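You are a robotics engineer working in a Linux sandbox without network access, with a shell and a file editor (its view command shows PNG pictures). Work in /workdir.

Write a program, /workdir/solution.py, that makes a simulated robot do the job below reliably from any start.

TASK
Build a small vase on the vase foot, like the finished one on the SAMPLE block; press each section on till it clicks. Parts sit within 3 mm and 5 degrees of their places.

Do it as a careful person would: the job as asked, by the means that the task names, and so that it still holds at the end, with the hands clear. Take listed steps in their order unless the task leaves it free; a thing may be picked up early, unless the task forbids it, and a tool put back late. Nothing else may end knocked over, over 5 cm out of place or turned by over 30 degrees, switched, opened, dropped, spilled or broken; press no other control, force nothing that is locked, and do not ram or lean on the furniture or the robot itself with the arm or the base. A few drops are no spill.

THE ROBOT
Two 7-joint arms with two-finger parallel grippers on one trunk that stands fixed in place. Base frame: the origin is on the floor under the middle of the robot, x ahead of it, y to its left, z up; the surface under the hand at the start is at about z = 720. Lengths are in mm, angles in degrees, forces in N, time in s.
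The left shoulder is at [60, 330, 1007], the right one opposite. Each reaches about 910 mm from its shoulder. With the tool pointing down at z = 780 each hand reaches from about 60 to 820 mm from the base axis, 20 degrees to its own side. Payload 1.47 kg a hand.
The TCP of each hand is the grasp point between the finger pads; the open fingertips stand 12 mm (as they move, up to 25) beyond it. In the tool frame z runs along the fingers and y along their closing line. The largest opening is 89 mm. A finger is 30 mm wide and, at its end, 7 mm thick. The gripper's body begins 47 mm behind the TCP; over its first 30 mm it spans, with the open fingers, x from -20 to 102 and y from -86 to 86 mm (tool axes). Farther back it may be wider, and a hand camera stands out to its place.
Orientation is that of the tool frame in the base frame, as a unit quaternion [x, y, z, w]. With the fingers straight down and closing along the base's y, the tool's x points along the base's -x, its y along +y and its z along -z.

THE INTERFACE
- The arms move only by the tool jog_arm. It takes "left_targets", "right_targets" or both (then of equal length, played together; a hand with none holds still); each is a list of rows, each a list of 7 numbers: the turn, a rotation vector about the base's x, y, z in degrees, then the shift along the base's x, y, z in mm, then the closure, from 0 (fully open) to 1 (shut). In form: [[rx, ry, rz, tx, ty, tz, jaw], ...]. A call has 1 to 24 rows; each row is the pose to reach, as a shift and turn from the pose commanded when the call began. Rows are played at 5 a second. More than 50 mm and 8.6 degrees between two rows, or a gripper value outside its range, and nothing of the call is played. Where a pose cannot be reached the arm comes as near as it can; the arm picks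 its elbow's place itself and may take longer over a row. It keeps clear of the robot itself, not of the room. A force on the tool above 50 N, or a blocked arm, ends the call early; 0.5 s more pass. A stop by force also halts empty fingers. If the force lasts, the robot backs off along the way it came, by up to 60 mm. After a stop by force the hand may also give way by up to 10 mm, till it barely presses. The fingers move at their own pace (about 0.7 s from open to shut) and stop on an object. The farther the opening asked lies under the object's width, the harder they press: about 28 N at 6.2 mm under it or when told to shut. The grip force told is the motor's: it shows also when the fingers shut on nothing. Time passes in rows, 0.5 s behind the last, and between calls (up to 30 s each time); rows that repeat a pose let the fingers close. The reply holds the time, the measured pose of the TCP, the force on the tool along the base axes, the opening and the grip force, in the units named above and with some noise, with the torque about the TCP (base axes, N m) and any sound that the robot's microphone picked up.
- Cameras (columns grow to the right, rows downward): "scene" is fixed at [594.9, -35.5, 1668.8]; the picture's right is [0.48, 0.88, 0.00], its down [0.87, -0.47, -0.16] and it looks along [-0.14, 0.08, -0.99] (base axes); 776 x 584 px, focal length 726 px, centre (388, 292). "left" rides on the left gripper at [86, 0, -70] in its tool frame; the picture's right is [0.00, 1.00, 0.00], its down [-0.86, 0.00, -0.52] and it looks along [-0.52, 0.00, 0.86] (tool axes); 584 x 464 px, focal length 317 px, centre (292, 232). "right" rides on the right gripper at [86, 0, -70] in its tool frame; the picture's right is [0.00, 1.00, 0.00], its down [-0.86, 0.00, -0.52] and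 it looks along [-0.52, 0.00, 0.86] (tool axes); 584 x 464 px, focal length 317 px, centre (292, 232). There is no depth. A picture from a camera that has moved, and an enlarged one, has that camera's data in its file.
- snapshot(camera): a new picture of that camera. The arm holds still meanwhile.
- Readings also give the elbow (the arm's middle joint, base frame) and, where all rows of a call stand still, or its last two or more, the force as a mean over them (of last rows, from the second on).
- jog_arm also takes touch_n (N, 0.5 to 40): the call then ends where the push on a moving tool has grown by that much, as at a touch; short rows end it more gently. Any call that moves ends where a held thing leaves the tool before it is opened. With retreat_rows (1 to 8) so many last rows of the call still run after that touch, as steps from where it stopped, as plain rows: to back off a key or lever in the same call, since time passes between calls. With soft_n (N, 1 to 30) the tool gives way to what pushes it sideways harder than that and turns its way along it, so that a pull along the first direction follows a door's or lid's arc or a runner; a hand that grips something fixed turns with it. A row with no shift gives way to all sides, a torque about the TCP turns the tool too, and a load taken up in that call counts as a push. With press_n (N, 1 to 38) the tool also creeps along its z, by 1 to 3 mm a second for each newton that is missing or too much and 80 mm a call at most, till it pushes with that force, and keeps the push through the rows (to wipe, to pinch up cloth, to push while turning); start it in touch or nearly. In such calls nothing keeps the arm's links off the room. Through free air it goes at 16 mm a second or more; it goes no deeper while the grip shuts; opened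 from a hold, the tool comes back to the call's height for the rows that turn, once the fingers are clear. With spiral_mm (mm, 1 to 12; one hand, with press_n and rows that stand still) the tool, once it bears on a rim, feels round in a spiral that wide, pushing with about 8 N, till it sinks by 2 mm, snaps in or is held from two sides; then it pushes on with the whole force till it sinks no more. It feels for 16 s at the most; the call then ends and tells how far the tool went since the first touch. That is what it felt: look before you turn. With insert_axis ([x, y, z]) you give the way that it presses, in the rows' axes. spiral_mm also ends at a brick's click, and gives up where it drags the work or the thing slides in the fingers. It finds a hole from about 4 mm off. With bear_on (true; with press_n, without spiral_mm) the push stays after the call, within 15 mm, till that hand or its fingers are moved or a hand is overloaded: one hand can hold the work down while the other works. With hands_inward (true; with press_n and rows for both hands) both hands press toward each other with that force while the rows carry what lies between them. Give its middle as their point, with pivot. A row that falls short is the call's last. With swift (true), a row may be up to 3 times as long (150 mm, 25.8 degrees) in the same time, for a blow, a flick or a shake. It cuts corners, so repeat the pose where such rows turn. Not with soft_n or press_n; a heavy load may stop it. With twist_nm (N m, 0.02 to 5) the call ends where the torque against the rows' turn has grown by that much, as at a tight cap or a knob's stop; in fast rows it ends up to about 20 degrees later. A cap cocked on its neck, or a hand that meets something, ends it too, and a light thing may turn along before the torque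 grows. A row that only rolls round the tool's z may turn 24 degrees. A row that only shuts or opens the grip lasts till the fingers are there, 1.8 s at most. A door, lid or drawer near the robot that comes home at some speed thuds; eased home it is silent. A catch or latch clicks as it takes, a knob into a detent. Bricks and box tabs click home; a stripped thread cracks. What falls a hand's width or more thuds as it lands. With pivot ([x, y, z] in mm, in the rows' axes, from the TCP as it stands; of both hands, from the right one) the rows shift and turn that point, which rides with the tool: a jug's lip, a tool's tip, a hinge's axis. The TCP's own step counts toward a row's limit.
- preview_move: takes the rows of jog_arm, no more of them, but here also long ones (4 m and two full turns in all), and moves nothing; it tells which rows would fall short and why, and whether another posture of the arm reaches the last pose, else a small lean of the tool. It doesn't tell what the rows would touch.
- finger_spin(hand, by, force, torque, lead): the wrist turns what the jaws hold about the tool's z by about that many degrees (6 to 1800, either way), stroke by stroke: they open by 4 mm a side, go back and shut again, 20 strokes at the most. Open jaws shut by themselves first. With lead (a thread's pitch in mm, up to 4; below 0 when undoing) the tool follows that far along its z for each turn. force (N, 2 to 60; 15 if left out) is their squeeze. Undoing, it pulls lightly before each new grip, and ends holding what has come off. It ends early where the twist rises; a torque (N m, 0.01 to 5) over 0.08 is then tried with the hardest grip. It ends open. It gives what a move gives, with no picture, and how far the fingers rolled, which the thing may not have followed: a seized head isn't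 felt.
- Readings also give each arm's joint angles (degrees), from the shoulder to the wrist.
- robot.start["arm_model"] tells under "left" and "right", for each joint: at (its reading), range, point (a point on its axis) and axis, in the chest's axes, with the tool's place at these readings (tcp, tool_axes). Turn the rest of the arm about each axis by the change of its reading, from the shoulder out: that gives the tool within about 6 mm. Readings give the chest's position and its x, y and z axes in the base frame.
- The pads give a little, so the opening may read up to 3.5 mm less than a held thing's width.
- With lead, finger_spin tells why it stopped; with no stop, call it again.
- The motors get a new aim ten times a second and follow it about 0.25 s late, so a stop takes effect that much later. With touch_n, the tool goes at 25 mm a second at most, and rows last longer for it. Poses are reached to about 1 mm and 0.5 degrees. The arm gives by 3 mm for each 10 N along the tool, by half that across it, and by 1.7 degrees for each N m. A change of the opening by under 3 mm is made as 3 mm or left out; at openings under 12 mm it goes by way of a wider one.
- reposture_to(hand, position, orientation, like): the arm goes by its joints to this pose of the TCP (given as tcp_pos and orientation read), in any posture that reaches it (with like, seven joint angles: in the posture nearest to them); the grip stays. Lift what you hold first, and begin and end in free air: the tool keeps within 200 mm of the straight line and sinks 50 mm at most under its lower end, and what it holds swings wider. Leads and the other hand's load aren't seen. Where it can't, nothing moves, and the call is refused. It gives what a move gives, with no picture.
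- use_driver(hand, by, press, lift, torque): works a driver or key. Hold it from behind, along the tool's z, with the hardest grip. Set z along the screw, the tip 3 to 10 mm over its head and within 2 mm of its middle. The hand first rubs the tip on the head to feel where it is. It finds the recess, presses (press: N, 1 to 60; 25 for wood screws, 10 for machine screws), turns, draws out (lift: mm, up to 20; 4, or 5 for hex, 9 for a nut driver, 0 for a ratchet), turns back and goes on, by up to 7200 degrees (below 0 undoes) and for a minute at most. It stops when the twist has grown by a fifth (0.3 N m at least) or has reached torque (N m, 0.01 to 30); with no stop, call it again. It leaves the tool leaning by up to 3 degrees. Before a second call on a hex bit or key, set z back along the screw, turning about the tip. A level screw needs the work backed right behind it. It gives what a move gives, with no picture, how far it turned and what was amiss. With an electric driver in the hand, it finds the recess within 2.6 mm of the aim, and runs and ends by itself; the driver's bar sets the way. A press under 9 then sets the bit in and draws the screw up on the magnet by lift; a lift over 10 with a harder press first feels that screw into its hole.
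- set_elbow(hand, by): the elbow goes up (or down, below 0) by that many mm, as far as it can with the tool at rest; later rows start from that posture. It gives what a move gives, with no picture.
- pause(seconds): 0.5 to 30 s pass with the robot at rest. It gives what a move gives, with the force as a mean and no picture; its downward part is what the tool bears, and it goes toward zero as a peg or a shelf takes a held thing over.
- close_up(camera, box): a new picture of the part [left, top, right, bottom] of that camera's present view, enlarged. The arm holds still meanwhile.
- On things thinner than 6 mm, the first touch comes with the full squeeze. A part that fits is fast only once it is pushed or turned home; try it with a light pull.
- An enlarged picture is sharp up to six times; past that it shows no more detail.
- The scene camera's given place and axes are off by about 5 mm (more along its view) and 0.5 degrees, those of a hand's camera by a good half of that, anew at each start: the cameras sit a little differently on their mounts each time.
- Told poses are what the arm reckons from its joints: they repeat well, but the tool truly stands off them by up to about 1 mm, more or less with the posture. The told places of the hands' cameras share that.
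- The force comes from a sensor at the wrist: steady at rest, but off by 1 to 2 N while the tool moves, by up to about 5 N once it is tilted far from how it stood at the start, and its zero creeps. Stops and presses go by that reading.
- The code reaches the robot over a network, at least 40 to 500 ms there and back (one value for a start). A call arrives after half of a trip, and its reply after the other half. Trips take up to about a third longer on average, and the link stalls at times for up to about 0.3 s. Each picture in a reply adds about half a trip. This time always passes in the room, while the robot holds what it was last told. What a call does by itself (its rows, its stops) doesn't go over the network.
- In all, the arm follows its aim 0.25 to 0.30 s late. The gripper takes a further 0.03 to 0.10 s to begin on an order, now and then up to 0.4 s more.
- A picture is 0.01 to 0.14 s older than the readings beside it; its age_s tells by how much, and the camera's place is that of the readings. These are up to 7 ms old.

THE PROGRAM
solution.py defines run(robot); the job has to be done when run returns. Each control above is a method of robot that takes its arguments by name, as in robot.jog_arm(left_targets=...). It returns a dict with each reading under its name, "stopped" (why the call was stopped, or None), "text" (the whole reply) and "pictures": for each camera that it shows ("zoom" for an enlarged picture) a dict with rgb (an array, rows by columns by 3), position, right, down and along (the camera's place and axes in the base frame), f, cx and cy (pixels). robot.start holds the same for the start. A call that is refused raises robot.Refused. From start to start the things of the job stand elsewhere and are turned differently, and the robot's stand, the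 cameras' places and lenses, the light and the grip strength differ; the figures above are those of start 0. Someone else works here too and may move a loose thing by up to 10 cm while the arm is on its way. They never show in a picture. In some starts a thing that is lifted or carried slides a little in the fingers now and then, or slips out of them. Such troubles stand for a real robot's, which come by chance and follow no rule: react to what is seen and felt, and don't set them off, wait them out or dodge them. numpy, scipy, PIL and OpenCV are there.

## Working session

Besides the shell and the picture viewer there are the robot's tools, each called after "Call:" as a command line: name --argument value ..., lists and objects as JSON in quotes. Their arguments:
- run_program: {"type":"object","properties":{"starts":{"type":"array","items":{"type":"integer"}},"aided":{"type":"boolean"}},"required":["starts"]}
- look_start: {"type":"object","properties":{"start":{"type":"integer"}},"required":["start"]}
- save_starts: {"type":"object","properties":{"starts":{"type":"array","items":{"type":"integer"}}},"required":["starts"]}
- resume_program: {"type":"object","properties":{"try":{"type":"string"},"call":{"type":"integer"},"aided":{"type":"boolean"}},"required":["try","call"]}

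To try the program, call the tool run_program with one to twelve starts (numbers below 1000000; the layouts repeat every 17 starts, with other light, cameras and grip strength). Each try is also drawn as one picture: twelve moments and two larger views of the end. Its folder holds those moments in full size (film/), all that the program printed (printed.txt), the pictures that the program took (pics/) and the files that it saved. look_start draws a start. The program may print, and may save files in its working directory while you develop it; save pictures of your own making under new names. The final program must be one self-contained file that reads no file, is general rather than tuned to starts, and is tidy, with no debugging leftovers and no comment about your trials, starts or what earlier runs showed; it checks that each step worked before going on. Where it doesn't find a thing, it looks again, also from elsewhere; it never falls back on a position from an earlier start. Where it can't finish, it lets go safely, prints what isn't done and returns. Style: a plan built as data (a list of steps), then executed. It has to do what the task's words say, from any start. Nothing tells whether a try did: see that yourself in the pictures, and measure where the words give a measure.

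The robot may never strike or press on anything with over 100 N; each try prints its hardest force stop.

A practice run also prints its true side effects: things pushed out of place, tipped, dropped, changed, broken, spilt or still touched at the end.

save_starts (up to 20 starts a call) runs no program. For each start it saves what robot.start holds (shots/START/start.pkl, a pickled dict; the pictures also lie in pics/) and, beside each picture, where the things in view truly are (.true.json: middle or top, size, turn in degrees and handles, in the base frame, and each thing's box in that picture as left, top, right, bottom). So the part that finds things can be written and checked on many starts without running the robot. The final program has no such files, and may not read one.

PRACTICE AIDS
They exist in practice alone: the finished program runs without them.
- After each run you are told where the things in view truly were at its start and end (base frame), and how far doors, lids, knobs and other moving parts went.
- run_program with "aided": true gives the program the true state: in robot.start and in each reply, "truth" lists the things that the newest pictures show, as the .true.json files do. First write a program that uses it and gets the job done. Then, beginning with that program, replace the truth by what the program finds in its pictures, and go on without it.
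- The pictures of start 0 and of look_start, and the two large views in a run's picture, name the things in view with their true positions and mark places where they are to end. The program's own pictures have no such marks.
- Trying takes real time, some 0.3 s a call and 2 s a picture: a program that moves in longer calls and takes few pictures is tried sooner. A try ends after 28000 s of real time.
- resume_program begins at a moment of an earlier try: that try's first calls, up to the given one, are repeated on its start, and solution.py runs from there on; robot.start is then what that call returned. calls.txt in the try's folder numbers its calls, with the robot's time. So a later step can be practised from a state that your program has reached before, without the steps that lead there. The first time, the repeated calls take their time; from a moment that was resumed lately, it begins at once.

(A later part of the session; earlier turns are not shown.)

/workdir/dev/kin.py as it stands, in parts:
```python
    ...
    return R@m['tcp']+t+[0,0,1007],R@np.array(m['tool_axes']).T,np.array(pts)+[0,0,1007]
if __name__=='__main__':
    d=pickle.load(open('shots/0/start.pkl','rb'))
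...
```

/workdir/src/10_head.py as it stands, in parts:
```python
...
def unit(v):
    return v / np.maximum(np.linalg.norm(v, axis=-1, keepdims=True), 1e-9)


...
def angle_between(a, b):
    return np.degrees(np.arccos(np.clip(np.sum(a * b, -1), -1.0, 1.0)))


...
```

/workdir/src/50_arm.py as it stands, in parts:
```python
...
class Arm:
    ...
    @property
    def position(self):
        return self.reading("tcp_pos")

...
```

```bash
cd /workdir; cat runs/007_start0/printed.txt | cut -c1-200; python3 -c "
from PIL import Image
import pickle
d,T=pickle.load(open('runs/007_start0/e6.pkl','rb'))
d=d[-18:]
W=Image.new('RGB',(380*5,302*4))
for i,(n,p,_,_) in enumerate(d):
    W.paste(Image.fromarray(p['rgb']).resize((380,302)),(380*(i%5),302*(i//5)))
W.save('v/a.png')
"
```

```text
shoulder ring [ 443. -190.  805. -110.    0.] 2 True [0.67] [-77.6 -36.6  98.1 138.   50.8  48.9  93.4]
shoulder ring [ 475. -103.  872. -110.    0.] 1 True [0.81] [-77.2 -39.   96.9 121.1  44.8  62.4 106.6]
shoulder ring [ 443. -190.  805.  -45.    0.] 1 True [0.06] [-83.4 -22.9 104.7 139.2  35.5  40.8  39.1]
shoulder ring [ 377. -125.  872.  -45.    0.] 1 True [0.] [-40.1 -29.2  71.1 142.4  35.3  53.1  51. ]
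shoulder ring [ 443. -190.  805.   20.    0.] 1 True [0.06] [-92.5 -13.1 114.  140.6  20.2  35.9 -15. ]
shoulder ring [ 356. -222.  872.   20.    0.] 1 True [0.23] [-111.3   33.2  130.7  154.5  -31.5   52.7   24.6]
shoulder ring [ 443. -190.  805.   85.    0.] 1 True [0.06] [-56.3  21.8  75.1 139.4 -34.2  40.3 -39.9]
shoulder ring [ 435. -282.  872.   85.    0.] 1 True [0.] [-99.8  28.9 108.8 142.2 -34.6  53.3 -51.2]
shoulder ring [ 443. -190.  805.  150.    0.] 1 True [0.67] [-61.3  35.4  81.3 137.8 -50.2  48.7 -93.5]
shoulder ring [ 523. -236.  872.  150.    0.] 1 True [0.81] [ -63.    38.    82.8  121.6  -43.8   61.3 -107.4]
skip vase foot 28.259156707841655 25 [1.48194104] [59.39346914]
vase foot [553. -65. 807.  28.   0.] 1 True [0.] [ -9.3  37.3  43.4 104.6 -32.6  51.3  20.9]
vase foot [ 552. -113.  814.   88.   25.] 1 True [0.21] [-46.7  50.7  67.7 118.7 -36.1  37.  -50.7]
skip vase foot 88.25915670784165 0 [0.] [2.70830249]
vase foot [506. -55. 814. -12.  25.] 2 True [0.46] [ 10.1  18.7  25.3 126.9 -57.6  30.2  94.6]
skip vase foot -11.740843292158345 0 [0.] [-22.57361047]
lower belly cup [ 269. -178.  841.   36.    0.] 1 True [0.86] [ 17.6 -33.7  21.8 168.2  17.2  44.6 -12.5]
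lower belly cup [ 339. -127.  804.   36.    0.] 1 True [0.17] [  9.   -5.7  27.9 153.7   4.8  31.7  -3.4]
skip belly ring 31.508867681172383 25 [1.00481593] [11.11994858]
skip belly ring 31.508867681172383 22 [0.60171651] [-11.14224804]
skip belly ring 91.50886768117238 25 [0.02230122] [-55.21212818]
skip belly ring 91.50886768117238 22 [0.] [-29.40549281]
belly ring [596.  35. 812.  -8.  25.] 1 True [0.13] [ 33.9  35.6   4.2  99.3 -38.5  32.9  76.2]
belly ring [647.  28. 794.  -8.  22.] 1 True [0.02] [ 29.3  44.6   6.4  86.9 -33.3  36.6  66.8]
skip shoulder ring 20.07913958430873 25 [1.03571203] [48.44289873]
shoulder ring [ 443. -190.  805.   20.    0.] 2 True [0.06] [ -6.3   5.6  26.1 141.4  -4.2  33.6   3.2]
shoulder ring [ 435. -238.  812.   80.   25.] 1 True [0.41] [ -11.4   -0.7   17.4  149.    47.    33.6 -114.6]
shoulder ring [ 443. -190.  805.   80.    0.] 1 True [0.06] [ -2.2   5.6  22.1 141.2  -3.7  33.8 -57.1]
skip neck cone 28.845394538911993 25 [0.3109279] [-1.02184813]
skip neck cone 28.845394538911993 22 [0.9556235] [-8.09870717]
skip neck cone 88.84539453891199 25 [1.38686322] [-6.61102222]
skip neck cone 88.84539453891199 22 [1.8477964] [-18.49773715]
neck cone [712.  64. 821. -11.  25.] 2 True [0.54] [ 38.4  58.1  -5.8  59.7 -18.3  46.6  58.2]
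skip neck cone -11.154605461088007 22 [1.36934658] [31.44991793]
no route neck collar
neck collar [ 546. -196.  799.   15.    0.] 2 True [0.] [  9.7  20.4   5.7 120.7  -2.9  38.8   2. ]
neck collar [ 534. -243.  806.   75.   25.] 1 True [0.31] [-29.4  17.   33.8 132.2  31.   29.  -99.5]
neck collar [ 546. -196.  799.   75.    0.] 1 True [0.] [ -0.5  21.7  16.5 120.   -9.8  39.8 -53. ]
neck bead [533. 142. 806.  45.  25.] 1 True [0.88] [ 39.1  36.5   5.8 103.9 -10.3  14.9   7. ]
neck bead [569. 178. 788.  45.  22.] 1 True [0.43] [39.9 48.1  6.2 85.1 -9.4 25.1  6. ]
skip throat tube 35.445710327598235 25 [1.4858615] [34.07650007]
throat tube [532.   6. 797.  35.   0.] 1 True [0.] [ 30.   32.9   6.2 101.1  -4.3  46.2   2.6]
throat tube [537. -42. 804.  95.  25.] 1 True [0.2] [-11.3  31.5  38.5 116.8   9.6  30.5 -81.6]
throat tube [532.   6. 797.  95.   0.] 1 True [0.] [ 18.6  34.7  19.5 100.5 -14.9  47.5 -50.4]
skip fluted mouth 41.38340721431968 25 [1.28161384] [45.89811466]
fluted mouth [531.  85. 800.  41.   0.] 1 True [0.] [34.2 41.6  9.4 86.  -7.7 53.   4.5]
fluted mouth [541.  38. 807. 101.  25.] 1 True [0.12] [ -3.9  40.   40.1 105.1  -0.6  34.7 -73.6]
fluted mouth [531.  85. 800. 101.   0.] 1 True [0.] [ 24.3  43.5  22.6  85.7 -18.9  54.4 -49. ]
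tilt 0 -0.11459106246551529 sharp corner at 722.6682522686534 [-0.1  1.8  0.4] stopped in row 2 (right hand): the force on the tool changed by as much as was asked; the commanded pose now lies on the 
tilt 15 15.060506695976134 sharp corner at 719.5766762501281 [0.  0.2 0.7] stopped in row 11 (right hand): the force on the tool changed by as much as was asked; the commanded pose now lies on the row
tilt 30 30.017895693930697 sharp corner at 719.2084731039088 [0.  0.  0.8] stopped in row 11 (right hand): the force on the tool changed by as much as was asked; the commanded pose now lies on the row
tilt 45 45.177926937295034 sharp corner at 719.0568836133477 [-0.2 -0.2  1.2] stopped in row 11 (right hand): the force on the tool changed by as much as was asked; the commanded pose now lies on the 
```

View /workdir/v/a.png

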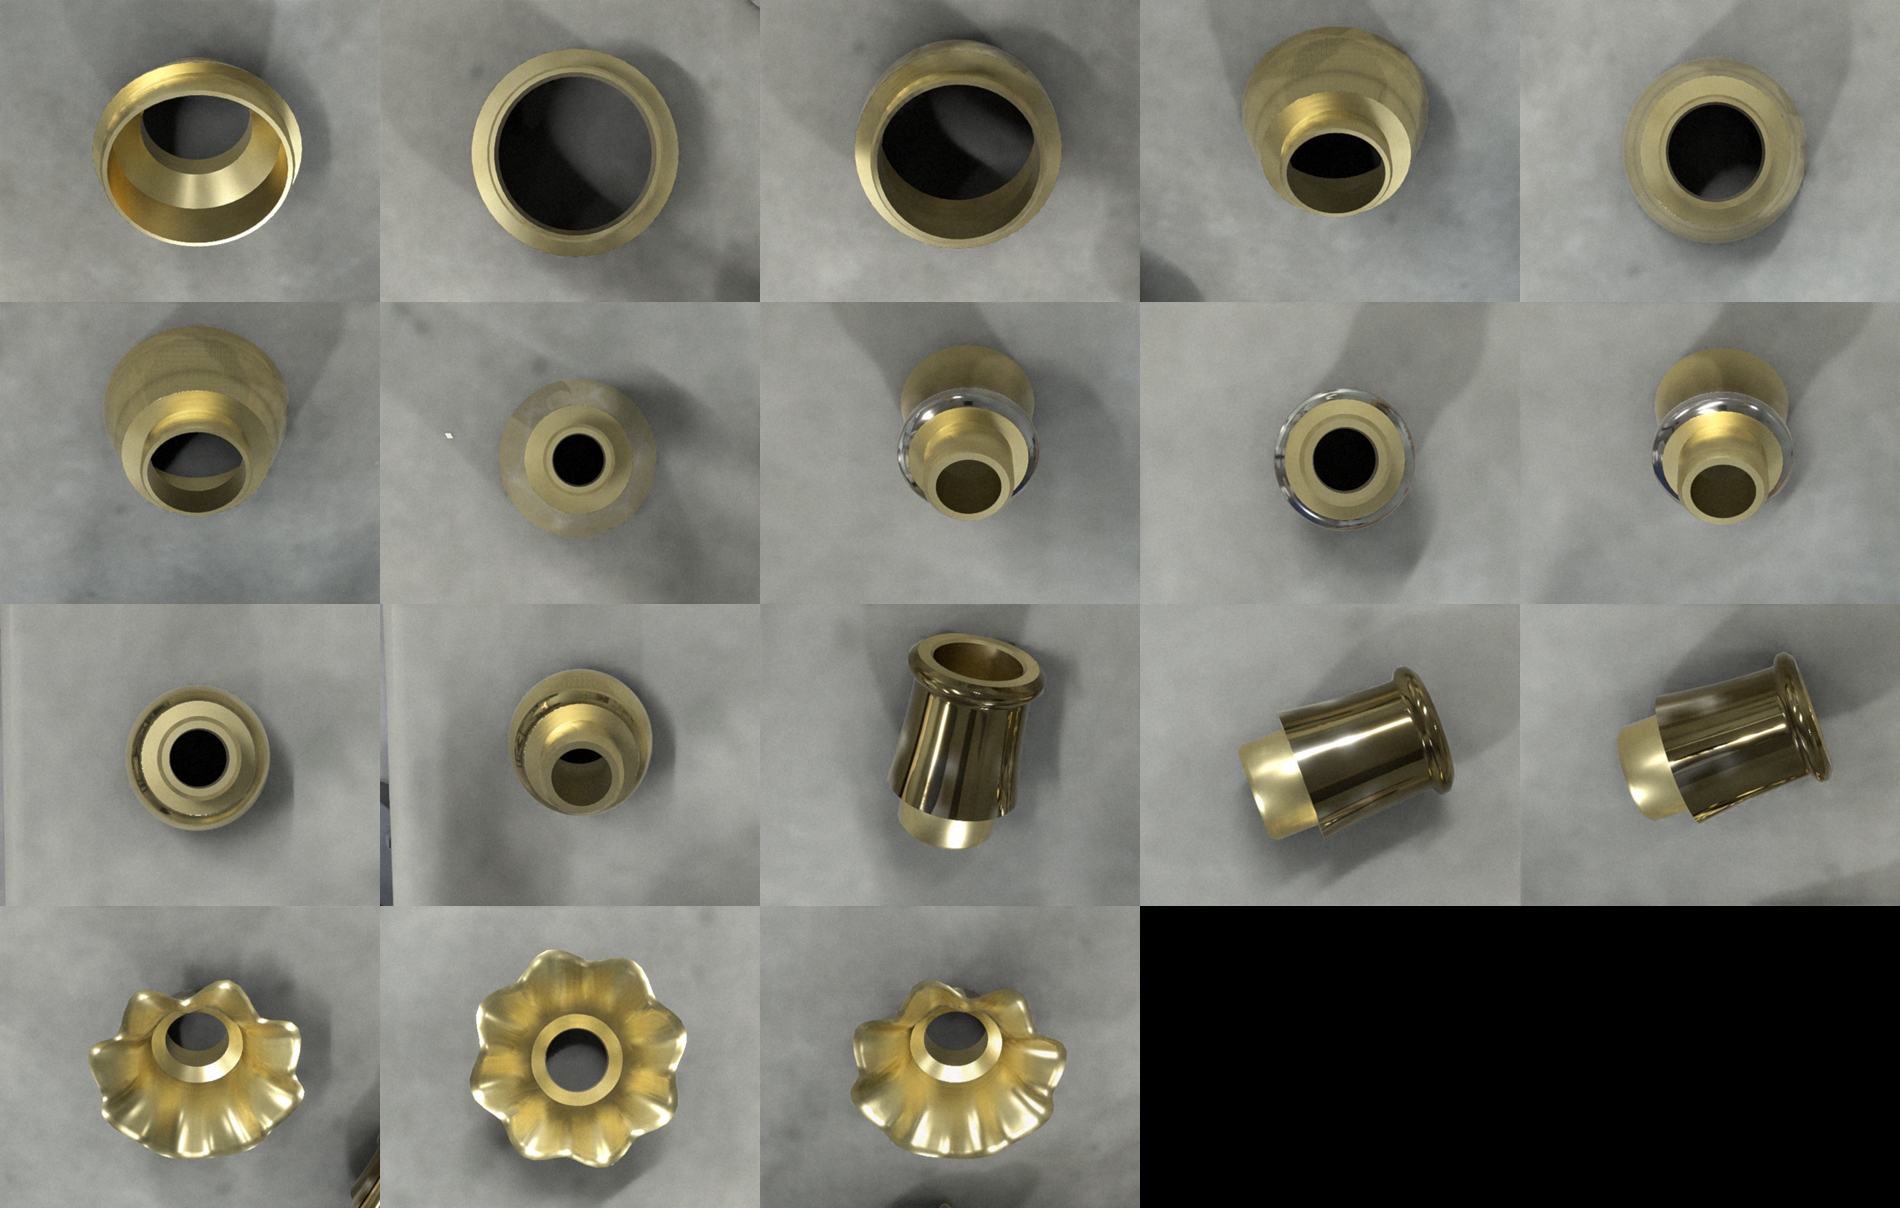

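```bash
cd /workdir; python3 - <<'EOF'
import pickle,numpy as np
from scipy.spatial.transform import Rotation as Rot
np.set_printoptions(precision=3,suppress=True,linewidth=150)
for s in range(0,17,2):
    d=pickle.load(open(f'shots/{s}/start.pkl','rb'))
    o=[]
    for h in ('left','right'):
        R=Rot.from_quat(d[h+'_orientation']).as_matrix(); p=d['pictures'][h]
        o+=[R.T@(p['position']-d[h+'_tcp_pos']),R.T@p['along'],p['f']]
    print(s,*o)
d,T=pickle.load(open('runs/007_start0/e6.pkl','rb'))
a=np.array([[*(R.T@(p['position']-t)),*(R.T@p['along']),*(R.T@p['right'])] for n,p,t,R in d]); print(a.mean(0),a.std(0))
for i,(n,p,t,R) in enumerate(d): print(i,n,p['f'],end='; ')
EOF
cat > src/20_shapes.py <<'EOF'
# ---------------------------------------------------------------------------
# The parts, as solids of revolution
# ---------------------------------------------------------------------------

SPIGOT_LENGTH = 8.0


class Shape:
    """A turned part.  `outer` runs up its outside and `inner` down its inside, as (radius, height)."""

    def __init__(self, name, outer, inner, spigot=None):
        self.name, self.spigot = name, spigot
        self.seat = outer[-1][1]
        if spigot:
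            top = self.seat + SPIGOT_LENGTH
            outer = outer + [(spigot, self.seat), (spigot, top - 0.8), (spigot - 0.8, top)]
        self.outer = np.array(outer, float)
        self.outline = np.array(outer + inner, float)
        self.radius, self.height = self.outer.max(0)
        sides = np.roll(self.outline, -1, 0) - self.outline
        self.normals = unit(np.stack([sides[:, 1], -sides[:, 0]], 1))
        self.creased = angle_between(self.normals, np.roll(self.normals, 1, 0)) > 33
        solid = np.zeros((int(self.height * 10) + 21, int(self.radius * 10) + 21), np.uint8)
        cv2.fillPoly(solid, [np.round(self.outline * 10 + [0, 10]).astype(np.int32)], 1)
        self.solid = cv2.erode(solid, np.ones((5, 5), np.uint8)).astype(bool)

    def hides(self, points, eye):
        """Which points the part hides from the eye; all are in the part's frame."""
        steps = np.arange(0.6, 2 * self.radius + self.height, 0.7)
        rays = points[:, None] + unit(eye - points)[:, None] * steps[:, None]
        rows = np.clip(rays[..., 2] * 10 + 10.5, 0, self.solid.shape[0] - 1).astype(int)
        columns = np.clip(np.hypot(rays[..., 0], rays[..., 1]) * 10 + 0.5, 0, self.solid.shape[1] - 1).astype(int)
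        return self.solid[rows, columns].any(1)

    def edges(self, eye, spacing):
        """Visible creases and contours in the part's frame: (points, tangents, index into the outline)."""
        points, tangents, origins = [], [], []
        reach, bearing = np.hypot(eye[0], eye[1]), np.arctan2(eye[1], eye[0])
        for k, (r, z) in enumerate(self.outline):
            if r > 0:
                turn = np.linspace(0, 2 * np.pi, int(2 * np.pi * r / spacing) + 1)[:-1]
                front = [n[0] * (reach * np.cos(turn - bearing) - r) + n[1] * (eye[2] - z) > 0
                         for n in (self.normals[k - 1], self.normals[k])]
                turn = turn[(front[0] != front[1]) | (front[0] & self.creased[k])]
                points.append(np.stack([r * np.cos(turn), r * np.sin(turn), np.full(len(turn), z)], 1))
                tangents.append(np.stack([-np.sin(turn), np.cos(turn), np.zeros(len(turn))], 1))
                origins.append(np.full(len(turn), float(k)))
        for k, (low, high) in enumerate(zip(self.outer, self.outer[1:])):
            n = self.normals[k]
            cosine = (low[0] * n[0] - n[1] * (eye[2] - low[1])) / (n[0] * reach) if abs(n[0] * reach) > 1e-6 else 2
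            if abs(cosine) < 1:
                count = max(round(np.linalg.norm(high - low) / spacing), 1)
                share = (np.arange(count) + 0.5) / count
                r, z = (low + (high - low) * share[:, None]).T
                for turn in bearing + np.arccos(cosine) * np.array([-1, 1]):
                    points.append(np.stack([r * np.cos(turn), r * np.sin(turn), z], 1))
                    slope = unit(high - low)
                    tangents.append(np.tile([slope[0] * np.cos(turn), slope[0] * np.sin(turn), slope[1]], (count, 1)))
                    origins.append(k + share)
        points, tangents, origins = map(np.concatenate, (points, tangents, origins))
        seen = ~self.hides(points, eye)
        return points[seen], tangents[seen], origins[seen]


FOOT = Shape("vase foot", [(28.7, 0), (28.7, 4), (27.5, 5.5), (27.3, 8), (25.5, 10), (19, 26)],
             [(13.9, 34), (13.9, 26), (0, 26), (0, 0)], spigot=16.1)
CUP = Shape("lower belly cup", [(18.7, 0), (18.7, 6), (22, 11), (27.9, 23)],
            [(23.1, 31), (23.1, 21), (16.4, 9), (16.4, 0)], spigot=25.2)
BELLY = Shape("belly ring", [(27.9, 0), (29.4, 8), (29.9, 16), (29.6, 24)],
              [(22, 32), (22, 22), (25.5, 9), (25.5, 0)], spigot=24.0)
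SHOULDER = Shape("shoulder ring", [(29.3, 0), (26, 11), (20.8, 24)],
                 [(13.2, 32), (13.2, 22), (24.3, 9), (24.3, 0)], spigot=15.2)
CONE = Shape("neck cone", [(20.6, 0), (16, 16), (12.3, 33)],
             [(5.6, 41), (5.6, 31), (15.5, 9), (15.5, 0)], spigot=7.6)
COLLAR = Shape("neck collar", [(12, 0), (10.3, 13.5), (11.4, 14.5), (11.8, 15.7), (11.3, 17), (9.7, 18)],
               [(5.2, 26), (5.2, 16), (7.9, 9), (7.9, 0)], spigot=7.25)
BEAD = Shape("neck bead", [(10, 0), (10.2, 1.5), (11.8, 4.5), (12.5, 9), (11.9, 13.5), (10.2, 16.5), (9.6, 18)],
             [(4.8, 26), (4.8, 16), (7.5, 9), (7.5, 0)], spigot=6.8)
THROAT = Shape("throat tube", [(9.3, 0), (10.6, 0.9), (11, 2), (10.6, 3.1), (9.6, 4), (9.7, 13), (10.9, 23)],
               [(6.4, 31), (6.4, 21), (7.1, 9), (7.1, 0)], spigot=8.4)
MOUTH = Shape("fluted mouth", [(11, 0), (12.3, 8), (15, 16), (19, 22), (25, 27)],
              [(19.5, 24), (14.5, 17), (12.4, 12), (8.7, 9), (8.7, 0)])
SECTIONS = [FOOT, CUP, BELLY, SHOULDER, CONE, COLLAR, BEAD, THROAT, MOUTH]


EOF
cat > dev/geo.py <<'EOF'
import sys,pickle
exec(open('src/10_head.py').read()); exec(open('src/20_shapes.py').read())
from PIL import Image
np.set_printoptions(precision=2,suppress=True,linewidth=150)
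S={s.name:s for s in SECTIONS}
d,T=pickle.load(open('runs/007_start0/e6.pkl','rb'))
views=[(n,p,0) for n,p,_,_ in d]
d2=pickle.load(open('runs/003_start0/e2.pkl','rb'))
side=[(n,p,1) for n,p in d2.items() if n!='throat tube']
def cam(p,cal):
    R=np.stack([p['right'],p['down'],p['along']],1)
    return p['position']+R@cal[:3], R@Rotation.from_rotvec(np.radians(cal[3:])).as_matrix()
def proj(p,cal,P):
    o,R=cam(p,cal); q=(P-o)@R
    return np.stack([p['cx']-.5+p['f']*q[...,0]/q[...,2],p['cy']-.5+p['f']*q[...,1]/q[...,2]],-1)
def tensor(p,sig):
    im=cv2.GaussianBlur(p['rgb'].astype(np.float32),(0,0),sig)
    gx=cv2.Sobel(im,-1,1,0)/8; gy=cv2.Sobel(im,-1,0,1)/8
    return np.stack([(gx*gx).sum(2),(gx*gy).sum(2),(gy*gy).sum(2)],2)
def resp(J,uv,n):
    j=np.stack([ndimage.map_coordinates(J[...,c],[uv[...,1],uv[...,0]],order=1) for c in range(3)],-1)
    a=j[...,0]*n[...,0]**2+2*j[...,1]*n[...,0]*n[...,1]+j[...,2]*n[...,1]**2
    return np.sqrt(np.maximum(a,0))
def circle(r,z,n=120):
    t=np.linspace(0,2*np.pi,n,endpoint=False); return np.stack([r*np.cos(t),r*np.sin(t),np.full(n,z)],1)
def normals(uv):
    t=unit(np.roll(uv,-1,0)-np.roll(uv,1,0)); return np.stack([t[:,1],-t[:,0]],1)
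def snap(J,uv,n,k):
    s=np.arange(-k,k+.01,.25); e=resp(J,uv[:,None]+n[:,None]*s[:,None],n[:,None])
    i=e.argmax(1); return uv+n*s[i][:,None],e.max(1)
if __name__=='__main__':
    obs=[]; pos={n:np.array([*T[n]['centre'][:2],720.]) for n in S}
    for n,p,_ in views:
        if n in('throat tube','fluted mouth'): continue
        s=S[n]; r,z=s.outline[len(s.outer)]
        uv=proj(p,np.zeros(6),circle(r,z)+pos[n]); nn=normals(uv); J=tensor(p,2.5)
        g=np.arange(-70,71,2.); sh=np.stack(np.meshgrid(g,g),-1).reshape(-1,2)
        e=resp(J,uv[None]+sh[:,None],nn[None]); sc=(e/(e+4)).mean(1); b=sh[sc.argmax()]
        m,w=snap(tensor(p,1.2),uv+b,nn,4); obs.append((n,p,m,nn,w)); print(n,b,sc.max().round(2),np.median(w).round(1))
    names=sorted({o[0] for o in obs})
    def res(x,split=False):
        out=[]
        for n,p,m,nn,w in obs:
            k=6+4*names.index(n); o,R=cam(p,x[:6])
            ray=np.stack([(m[:,0]+.5-p['cx'])/p['f'],(m[:,1]+.5-p['cy'])/p['f'],np.ones(len(m))],1)@R.T
            P=o+ray*((x[k+2]-o[2])/ray[:,2])[:,None]
            out.append(np.hypot(*(P[:,:2]-x[k:k+2]).T)-x[k+3])
        if split: return out
        return np.concatenate(out+[(x[8::4]-x0[8::4])*.1])
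    x0=np.concatenate([np.zeros(6)]+[[*pos[n][:2],720+S[n].height,S[n].outline[len(S[n].outer)][0]] for n in names])
    r=least_squares(res,x0,loss='soft_l1',f_scale=.1); x=r.x; print('cal',x[:6])
    for i,n in enumerate(names): print(n,x[6+4*i:10+4*i],x[6+4*i:10+4*i]-x0[6+4*i:10+4*i])
    t=np.linspace(0,2*np.pi,120,endpoint=False); A=np.stack([np.cos(t),np.sin(t),t*0+1],1)
    for o,e in zip(obs,res(x,True)): c=np.linalg.lstsq(A,e,rcond=None)[0]; print(o[0],c,np.median(abs(e-A@c)).round(3))
    pickle.dump((x[:6],{n:x[6+4*i:10+4*i] for i,n in enumerate(names)}),open('dev/cal0.pkl','wb'))
EOF
python3 dev/geo.py
```

```text
0 [ 86.9     0.166 -69.9  ] [-0.517  0.001  0.856] 316.9 [ 85.2    0.27 -69.7 ] [-0.517 -0.001  0.856] 316.9
2 [ 86.662   0.487 -69.775] [-0.516  0.001  0.856] 316.9 [ 85.962  -0.668 -69.971] [-0.517  0.001  0.856] 316.9
4 [ 85.56   -0.06  -70.072] [-0.517 -0.002  0.856] 316.9 [ 87.3     0.075 -69.7  ] [-0.517 -0.002  0.856] 316.9
6 [ 86.457   0.986 -69.972] [-0.516 -0.001  0.856] 316.9 [ 86.2  -0.9 -70. ] [-0.517  0.     0.856] 316.9
8 [ 86.5  -0.5 -70.1] [-0.517 -0.002  0.856] 316.9 [ 86.    0.9 -70.2] [-0.517 -0.002  0.856] 316.9
10 [ 84.7   0.3 -68.8] [-0.518  0.     0.855] 316.9 [ 87.   -0.1 -69.8] [-0.518 -0.     0.856] 316.9
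12 [ 86.799  -0.347 -70.   ] [-0.518  0.001  0.856] 316.9 [ 85.5   0.5 -69.8] [-0.517  0.     0.856] 316.9
14 [ 86.681   0.7   -70.154] [-0.518 -0.     0.855] 316.9 [ 85.7  -0.7 -70. ] [-0.518 -0.     0.856] 316.9
16 [ 85.5   0.3 -70.2] [-0.517  0.001  0.856] 316.9 [ 87.2  -0.7 -69.9] [-0.517  0.001  0.856] 316.9
[ 86.675   0.448 -69.879  -0.517   0.      0.856   0.      1.     -0.   ] [0.629 0.721 0.208 0.001 0.001 0.    0.001 0.    0.001]
0 shoulder ring 885.5; 1 shoulder ring 939.5; 2 shoulder ring 880.5; 3 shoulder ring 939.5; 4 shoulder ring 885.5; 5 shoulder ring 939.5; 6 shoulder ring 880.5; 7 shoulder ring 939.5; 8 shoulder ring 885.5; 9 shoulder ring 939.5; 10 vase foot 913.3; 11 vase foot 980.3; 12 vase foot 979.2; 13 lower belly cup 845.1; 14 lower belly cup 913.3; 15 belly ring 936.6; 16 belly ring 859.9; 17 shoulder ring 885.5; 18 shoulder ring 948.7; 19 shoulder ring 885.5; 20 neck cone 1185.9; 21 neck collar 1500.5; 22 neck collar 1595.5; 23 neck collar 1492.6; 24 neck bead 1564.3; 25 neck bead 1441.6; 26 throat tube 1564.3; 27 throat tube 1667.4; 28 throat tube 1555.3; 29 fluted mouth 974.1; 30 fluted mouth 1050.3; 31 fluted mouth 980.3; shoulder ring [ 6. -2.] 0.87 81.6
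shoulder ring [ 8. 10.] 0.6 33.6
shoulder ring [6. 0.] 0.86 78.8
shoulder ring [6. 4.] 0.66 34.4
shoulder ring [10. -4.] 0.83 57.2
shoulder ring [ 8. -2.] 0.66 34.9
shoulder ring [14. -4.] 0.77 35.5
shoulder ring [14.  0.] 0.64 40.5
shoulder ring [16.  0.] 0.73 25.3
shoulder ring [14.  4.] 0.6 35.0
vase foot [20. -8.] 0.69 37.0
vase foot [20.  0.] 0.71 29.5
vase foot [ 8. -6.] 0.69 25.8
lower belly cup [14.  0.] 0.57 30.4
lower belly cup [16.  0.] 0.8 49.8
belly ring [14. -8.] 0.65 24.7
belly ring [ 4. -8.] 0.68 28.9
shoulder ring [10. -6.] 0.83 56.3
shoulder ring [12. -4.] 0.75 39.1
shoulder ring [16. -4.] 0.75 36.6
neck cone [ 8. -2.] 0.87 47.3
neck collar [ 26. -14.] 0.86 49.3
neck collar [30.  0.] 0.82 35.6
neck collar [30. -4.] 0.85 48.3
neck bead [28. -8.] 0.87 47.7
neck bead [ 32. -12.] 0.78 26.7
cal [-1.88 -1.19 -1.62 -0.43 -0.01  0.03]
belly ring [645.4   28.3  752.53  21.7 ] [ 1.4   0.3   0.53 -0.3 ]
lower belly cup [ 340.11 -126.79  751.95   23.07] [ 1.11  0.21  0.95 -0.03]
neck bead [568.45 175.84 746.04   4.76] [ 1.45 -0.16  0.04 -0.04]
neck collar [ 547.12 -196.38  745.21    5.13] [ 1.12 -0.38 -0.79 -0.07]
neck cone [759.62  55.63 761.05   5.48] [ 0.62  0.63  0.05 -0.12]
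shoulder ring [ 443.55 -189.44  751.77   12.98] [ 0.55  0.56 -0.23 -0.22]
vase foot [554.44 -64.81 754.02  13.78] [ 1.44  0.19  0.02 -0.12]
shoulder ring [ 0.24 -0.85  0.35] 0.281
shoulder ring [-0.04 -0.09  0.09] 0.187
shoulder ring [-0.14  0.11  0.01] 0.029
shoulder ring [ 0.01 -0.05  0.03] 0.113
shoulder ring [-0.11  0.   -0.01] 0.028
shoulder ring [0.23 0.14 0.07] 0.141
shoulder ring [-0.07  0.09 -0.01] 0.031
shoulder ring [0.22 0.14 0.09] 0.17
shoulder ring [ 0.03 -0.05  0.02] 0.034
shoulder ring [-0.34  0.04  0.18] 0.246
vase foot [ 0.55 -0.64  0.67] 0.187
vase foot [ 0.05  0.03 -0.06] 0.027
vase foot [-0.23  0.15 -0.05] 0.027
lower belly cup [-0.05  0.03 -0.05] 0.17
lower belly cup [ 0.05 -0.24  0.11] 0.282
belly ring [-0.   -0.91  0.32] 0.269
belly ring [0.13 0.92 0.28] 0.284
shoulder ring [ 0.14 -0.03 -0.03] 0.034
shoulder ring [-0.14  0.08 -0.02] 0.028
shoulder ring [ 0.2  -0.07 -0.03] 0.033
neck cone [ 0. -0. -0.] 0.022
neck collar [ 0.07 -0.03  0.01] 0.017
neck collar [-0.07  0.18 -0.05] 0.048
neck collar [-0.   -0.05  0.01] 0.019
neck bead [-0.06  0.08 -0.02] 0.02
neck bead [ 0.06 -0.06  0.02] 0.016
```

```bash
cd /workdir; python3 - <<'EOF'
import pickle,numpy as np
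from scipy.spatial.transform import Rotation as Rot
np.set_printoptions(precision=2,suppress=True,linewidth=150)
d,T=pickle.load(open('runs/007_start0/e6.pkl','rb'))
for n,p,t,R in d:
    Rc=np.stack([p['right'],p['down'],p['along']],1); M=np.array([[0,-.8557,-.5175],[1,0,0],[0,-.5175,.8557]])
    Rt=Rc@M.T
    e=p['position']-t-Rt@[86,0,-70]
    print(n[:8],t,'base',e,'tool',Rt.T@e,'rot',Rot.from_matrix(Rt@R.T).as_rotvec(degrees=True),'yaw',np.degrees(np.arctan2(R[1,0],R[0,0])).round())
d=pickle.load(open('runs/004_start0/e3.pkl','rb'))
for k,(p,t,q,w) in d.items():
    if k[0]=='own':
        R=Rot.from_quat(q).as_matrix(); print(k,t,p['position'],R.T@(p['position']-t))
EOF
```

```text
shoulder [ 442.4 -190.6  804.8] base [ 0.99 -0.18 -0.24] tool [-0.17 -1.    0.24] rot [-0.02  0.1   0.03] yaw -110.0
shoulder [ 475.2 -102.3  872.6] base [ 0.85 -0.38 -0.35] tool [ 0.07 -0.93  0.35] rot [ 0.02 -0.01 -0.05] yaw -110.0
shoulder [ 442.7 -190.3  804.3] base [ 1.43 -0.27  0.21] tool [ 1.2  -0.82 -0.22] rot [ 0.03  0.06 -0.12] yaw -45.0
shoulder [ 377.9 -125.2  871.7] base [1.09 0.03 0.03] tool [ 0.74 -0.8  -0.02] rot [-0.    0.05  0.06] yaw -45.0
shoulder [ 443.  -189.5  805.4] base [ 1.34  0.27 -0.19] tool [1.35 0.21 0.19] rot [ 0.05 -0.02 -0.02] yaw 20.0
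shoulder [ 356.  -221.8  871.4] base [ 1.24  0.07 -0.07] tool [1.19 0.36 0.08] rot [0.03 0.03 0.13] yaw 20.0
shoulder [ 442.9 -190.2  805.3] base [ 1.17  0.28 -0.07] tool [0.38 1.14 0.07] rot [ 0.06  0.06 -0.05] yaw 85.0
shoulder [ 435.1 -282.3  872.1] base [ 1.12  0.51 -0.16] tool [0.61 1.07 0.16] rot [ 0.01 -0.03  0.06] yaw 85.0
shoulder [ 442.6 -189.6  804.5] base [ 0.82  0.12 -0.02] tool [-0.65  0.52  0.02] rot [ 0.02 -0.02  0.06] yaw 150.0
shoulder [ 523.2 -236.6  872.1] base [ 0.95 -0.19 -0.09] tool [-0.92  0.31  0.09] rot [0.08 0.06 0.02] yaw 150.0
vase foo [552.8 -64.9 806.5] base [1.86 0.03 0.2 ] tool [ 1.64  0.86 -0.19] rot [ 0.1  -0.04  0.01] yaw 29.0
vase foo [ 552.9 -113.4  814.6] base [ 1.18  0.43 -0.1 ] tool [0.37 1.17 0.28] rot [ 0.06 -0.04 -0.05] yaw 88.0
vase foo [505.6 -55.  814.1] base [1.02 0.11 0.11] tool [ 0.93 -0.32  0.31] rot [-0.02 -0.03  0.09] yaw -12.0
lower be [ 268.3 -177.8  840.7] base [ 1.39 -0.02  0.04] tool [ 1.11  0.84 -0.04] rot [-0.05 -0.06  0.02] yaw 36.0
lower be [ 339.  -126.5  803.7] base [1.18 0.28 0.18] tool [ 1.12  0.47 -0.18] rot [ 0.04 -0.02  0.02] yaw 36.0
belly ri [596.9  35.2 812.9] base [ 1.55 -0.6   0.01] tool [1.48 0.37 0.67] rot [-0.01 -0.01 -0.06] yaw -9.0
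belly ri [646.8  26.9 793.9] base [ 1.15  0.4  -0.14] tool [ 0.95 -0.57  0.53] rot [ 0.09 -0.04  0.02] yaw -8.0
shoulder [ 442.6 -189.7  804.6] base [ 1.63  0.17 -0.17] tool [1.59 0.4  0.17] rot [0.02 0.05 0.02] yaw 20.0
shoulder [ 435.  -237.9  812.7] base [ 1.14  0.56 -0.07] tool [0.65 1.03 0.38] rot [-0.01 -0.01 -0.04] yaw 80.0
shoulder [ 443.1 -189.1  804.5] base [ 1.28  0.1  -0.19] tool [0.32 1.24 0.19] rot [-0.    0.06  0.03] yaw 80.0
neck con [711.1  64.1 820.7] base [1.41 0.23 0.21] tool [ 1.3  -0.5   0.37] rot [ 0.04 -0.07  0.07] yaw -11.0
neck col [ 546.1 -197.1  799.5] base [1.35 0.38 0.04] tool [ 1.41 -0.01 -0.04] rot [-0.02 -0.05  0.03] yaw 15.0
neck col [ 533.9 -242.3  806.4] base [ 0.82  0.5  -0.23] tool [0.53 0.67 0.51] rot [ 0.09 -0.07  0.06] yaw 75.0
neck col [ 546.2 -195.6  798.2] base [ 1.12  0.35 -0.1 ] tool [0.62 1.   0.1 ] rot [ 0.06 -0.09  0.04] yaw 75.0
neck bea [532.1 142.2 806.9] base [ 1.92 -0.61  0.25] tool [0.93 1.79 0.17] rot [ 0.08 -0.1   0.07] yaw 45.0
neck bea [568.7 177.8 787.6] base [ 1.59 -0.34  0.17] tool [0.88 1.37 0.18] rot [ 0.07 -0.12  0.07] yaw 45.0
throat t [532.1   5.9 797.2] base [ 1.45 -0.01 -0.25] tool [1.17 0.85 0.25] rot [ 0.01 -0.03 -0.01] yaw 36.0
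throat t [536.9 -42.9 804.4] base [0.69 1.   0.04] tool [0.86 0.78 0.36] rot [0.03 0.02 0.1 ] yaw 95.0
throat t [532.4   6.4 796.5] base [ 1.07  0.34 -0.24] tool [0.24 1.1  0.24] rot [ 0.04 -0.02 -0.02] yaw 96.0
fluted m [531.1  85.2 799.6] base [0.97 0.27 0.08] tool [ 0.91  0.43 -0.08] rot [-0.04  0.01 -0.04] yaw 41.0
fluted m [540.2  37.1 808.1] base [0.79 0.49 0.08] tool [0.33 0.87 0.07] rot [ 0.08  0.02 -0.07] yaw 101.0
fluted m [530.6  85.6 800.1] base [ 1.26 -0.11 -0.22] tool [-0.36  1.21  0.22] rot [0.01 0.01 0.04] yaw 101.0
('own', 0) [420.1, 199.5, 1099.8] [ 332.8  199.4 1170.1] [ 87.3   -0.13 -70.3 ]
('own', 0.35) [420.1, 199.5, 1099.8] [ 332.8  199.4 1170.1] [ 87.3   -0.13 -70.3 ]
('own', 0.7) [420.1, 199.5, 1099.8] [ 332.8  199.4 1170.1] [ 87.3   -0.13 -70.3 ]
('own', 1.0) [420.1, 199.5, 1099.8] [ 332.8  199.4 1170.1] [ 87.3   -0.13 -70.3 ]
```

```bash
cd /workdir; cat > dev/geo2.py <<'EOF'
exec(open('dev/geo.py').read().split("if __name__")[0])
M=np.array([[0,-.8557,-.5175],[1,0,0],[0,-.5175,.8557]])
def retcp(p,t):
    Rc=np.stack([p['right'],p['down'],p['along']],1); q=dict(p); q['position']=t+Rc@M.T@[86,0,-70]; return q
cal0,pp=pickle.load(open('dev/cal0.pkl','rb'))
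RB={'belly ring':21.9,'lower belly cup':23.0,'neck bead':4.76,'neck collar':5.13,'neck cone':5.48,'shoulder ring':12.98,'vase foot':13.75}
obs=[]
for n,p,t,_ in d:
    if n not in RB: continue
    C=circle(RB[n],0)+[*pp[n][:2],720+S[n].height]
    uv=proj(p,cal0,C); nn=normals(uv); J=tensor(p,1.2)
    g=np.arange(-12,12.1,.5); sh=np.stack(np.meshgrid(g,g),-1).reshape(-1,2)
    e=resp(J,uv[None]+sh[:,None],nn[None]); sc=(e/(e+20)).mean(1); b=sh[sc.argmax()]
    m,w=snap(J,uv+b,nn,2); obs.append((n,p,t,m,nn,w))
names=sorted(RB)
for mode in (0,1):
    def res(x,split=False):
        out=[]
        for n,p,t,m,nn,w in obs:
            k=6+4*names.index(n); o,R=cam(retcp(p,t) if mode else p,x[:6])
            ray=np.stack([(m[:,0]+.5-p['cx'])/p['f'],(m[:,1]+.5-p['cy'])/p['f'],np.ones(len(m))],1)@R.T
            P=o+ray*((x[k+2]-o[2])/ray[:,2])[:,None]
            out.append(np.hypot(*(P[:,:2]-x[k:k+2]).T)-x[k+3])
        if split: return out
        return np.concatenate(out+[(x[8::4]-x0[8::4])*.1])
    x0=np.concatenate([np.zeros(6)]+[[*T[n]['centre'][:2],720+S[n].height,RB[n]] for n in names])
    r=least_squares(res,x0,loss='soft_l1',f_scale=.2); x=r.x; print('cal',x[:6],r.cost)
    for i,n in enumerate(names): print(n,x[6+4*i:10+4*i],x[6+4*i:10+4*i]-x0[6+4*i:10+4*i])
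    t=np.linspace(0,2*np.pi,120,endpoint=False); A=np.stack([np.cos(t),np.sin(t),t*0+1],1)
    print([(o[0][:6],*np.linalg.lstsq(A,e,rcond=None)[0].round(2).tolist()) for o,e in zip(obs,res(x,True))])
    pickle.dump((x[:6],{n:x[6+4*i:10+4*i] for i,n in enumerate(names)}),open(f'dev/cal0_{mode}.pkl','wb'))
EOF
python3 dev/geo2.py
```

```text
cal [-3.12 -1.44 -1.73 -0.51  0.44 -0.01] 22.401989752653304
belly ring [644.98  27.62 751.69  21.98] [ 0.98 -0.38 -0.31  0.08]
lower belly cup [ 339.85 -126.65  751.5    22.97] [ 0.85  0.35  0.5  -0.03]
neck bead [568.47 175.86 746.12   4.76] [ 1.47 -0.14  0.12  0.  ]
neck collar [ 547.13 -196.36  745.18    5.14] [ 1.13 -0.36 -0.82  0.01]
neck cone [759.65  55.6  761.05   5.48] [0.65 0.6  0.05 0.  ]
shoulder ring [ 443.56 -189.43  751.74   12.98] [ 0.56  0.57 -0.26  0.  ]
vase foot [554.43 -64.77 754.05  13.76] [1.43 0.23 0.05 0.01]
[('should', 0.05, -0.2, -0.04), ('should', 0.02, 0.06, -0.01), ('should', -0.14, 0.1, 0.03), ('should', -0.06, 0.04, -0.04), ('should', -0.12, -0.01, 0.01), ('should', 0.09, 0.1, -0.0), ('should', -0.09, 0.09, 0.01), ('should', 0.18, -0.01, 0.01), ('should', 0.01, -0.07, 0.04), ('should', -0.11, -0.12, 0.01), ('vase f', 0.05, -0.06, 0.04), ('vase f', 0.12, 0.01, -0.02), ('vase f', -0.2, 0.08, -0.02), ('lower ', 0.04, -0.04, 0.01), ('lower ', -0.02, 0.03, -0.02), ('belly ', -0.03, -0.16, 0.02), ('belly ', -0.02, 0.22, -0.06), ('should', 0.14, -0.03, -0.01), ('should', -0.1, 0.09, -0.01), ('should', 0.18, -0.07, -0.02), ('neck c', -0.0, 0.0, -0.0), ('neck c', 0.07, -0.05, 0.01), ('neck c', -0.06, 0.11, -0.03), ('neck c', -0.02, -0.05, 0.01), ('neck b', -0.04, 0.04, -0.02), ('neck b', 0.04, -0.04, 0.02)]
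cal [-2.68 -1.79 -1.62 -0.52  0.28  0.01] 34.356266636760914
belly ring [643.64  27.76 750.34  22.09] [-0.36 -0.24 -1.66  0.19]
lower belly cup [ 338.78 -126.71  751.07   22.98] [-0.22  0.29  0.07 -0.02]
neck bead [566.92 176.53 745.71   4.76] [-0.08  0.53 -0.29  0.  ]
neck collar [ 546.2  -196.54  745.11    5.14] [ 0.2  -0.54 -0.89  0.01]
neck cone [758.54  55.32 761.05   5.47] [-0.46  0.32  0.05 -0.01]
shoulder ring [ 442.44 -189.47  751.71   12.96] [-0.56  0.53 -0.29 -0.02]
vase foot [553.38 -64.78 754.26  13.71] [ 0.38  0.22  0.26 -0.04]
[('should', 0.1, -0.19, -0.02), ('should', 0.19, 0.3, 0.02), ('should', -0.08, 0.03, 0.0), ('should', 0.08, -0.11, -0.04), ('should', -0.12, -0.16, 0.02), ('should', 0.15, 0.11, 0.01), ('should', -0.11, 0.17, 0.02), ('should', 0.22, -0.29, 0.02), ('should', -0.01, 0.02, 0.03), ('should', -0.1, 0.23, 0.02), ('vase f', -0.15, 0.26, 0.01), ('vase f', -0.02, -0.11, 0.0), ('vase f', 0.14, -0.08, -0.02), ('lower ', -0.07, 0.09, 0.02), ('lower ', 0.04, -0.06, -0.03), ('belly ', 0.04, 0.27, 0.08), ('belly ', -0.07, -0.31, 0.04), ('should', -0.14, -0.08, -0.0), ('should', -0.09, -0.14, 0.01), ('should', 0.06, 0.1, -0.01), ('neck c', -0.0, 0.0, -0.0), ('neck c', 0.01, -0.13, 0.0), ('neck c', 0.12, 0.08, -0.02), ('neck c', -0.13, 0.06, 0.01), ('neck b', -0.2, 0.2, -0.02), ('neck b', 0.19, -0.19, 0.02)]
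```

```bash
cd /workdir; cat > dev/geo3.py <<'EOF'
exec(open('dev/geo.py').read().split("if __name__")[0])
cal,pp=pickle.load(open('dev/cal0_0.pkl','rb'))
def overlay(n,p,cal,base,Rm=np.eye(3),sc=1.0,fit=False):
    s=S[n]; o,R=cam(p,cal)
    P,Tn,org=s.edges((o-base)@Rm,0.8)
    uv=proj(p,cal,P@Rm.T+base); t=unit(proj(p,cal,(P+.01*Tn)@Rm.T+base)-uv); nn=np.stack([t[:,1],-t[:,0]],1)
    if fit:
        J=tensor(p,1.2); g=np.arange(-40,40.1,1); sh=np.stack(np.meshgrid(g,g),-1).reshape(-1,2)
        e=resp(J,uv[None]+sh[:,None],nn[None]); b=sh[(e/(e+10)).mean(1).argmax()]; uv=uv+b
    im=cv2.resize(p['rgb'],None,fx=sc,fy=sc,interpolation=cv2.INTER_CUBIC)
    for u in uv: cv2.circle(im,tuple(np.round(((u+.5)*sc-.5)*16).astype(int)),14,(255,0,0),-1,cv2.LINE_AA,4)
    c=((uv.min(0)+uv.max(0))/2*sc).astype(int); im=cv2.copyMakeBorder(im,400,400,400,400,0)
    return im[c[1]+400-240:c[1]+400+240,c[0]+400-320:c[0]+400+320]
def sheet(ims,f,k=3):
    while len(ims)%k: ims.append(ims[0]*0)
    Image.fromarray(np.vstack([np.hstack(ims[i:i+k]) for i in range(0,len(ims),k)])).save(f)
if __name__=='__main__':
    base={n:np.array([*(pp[n][:2] if n in pp else np.array(T[n]['centre'][:2])+[1,0]),720]) for n in S}
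    sheet([overlay(n,p,np.zeros(6),base[n],sc=1.5 if S[n].radius>20 else 2.4,fit=True)[::-1,::-1] for n,p,_ in side],'v/a.png')
    sheet([overlay(views[i][0],views[i][1],cal,base[views[i][0]],sc=1.35 if S[views[i][0]].radius>22 else 1.7,fit=i>28) for i in (10,11,13,14,16,17,20,21,25,29,30,18)],'v/b.png')
EOF
python3 dev/geo3.py
```

```text
(no output)
```

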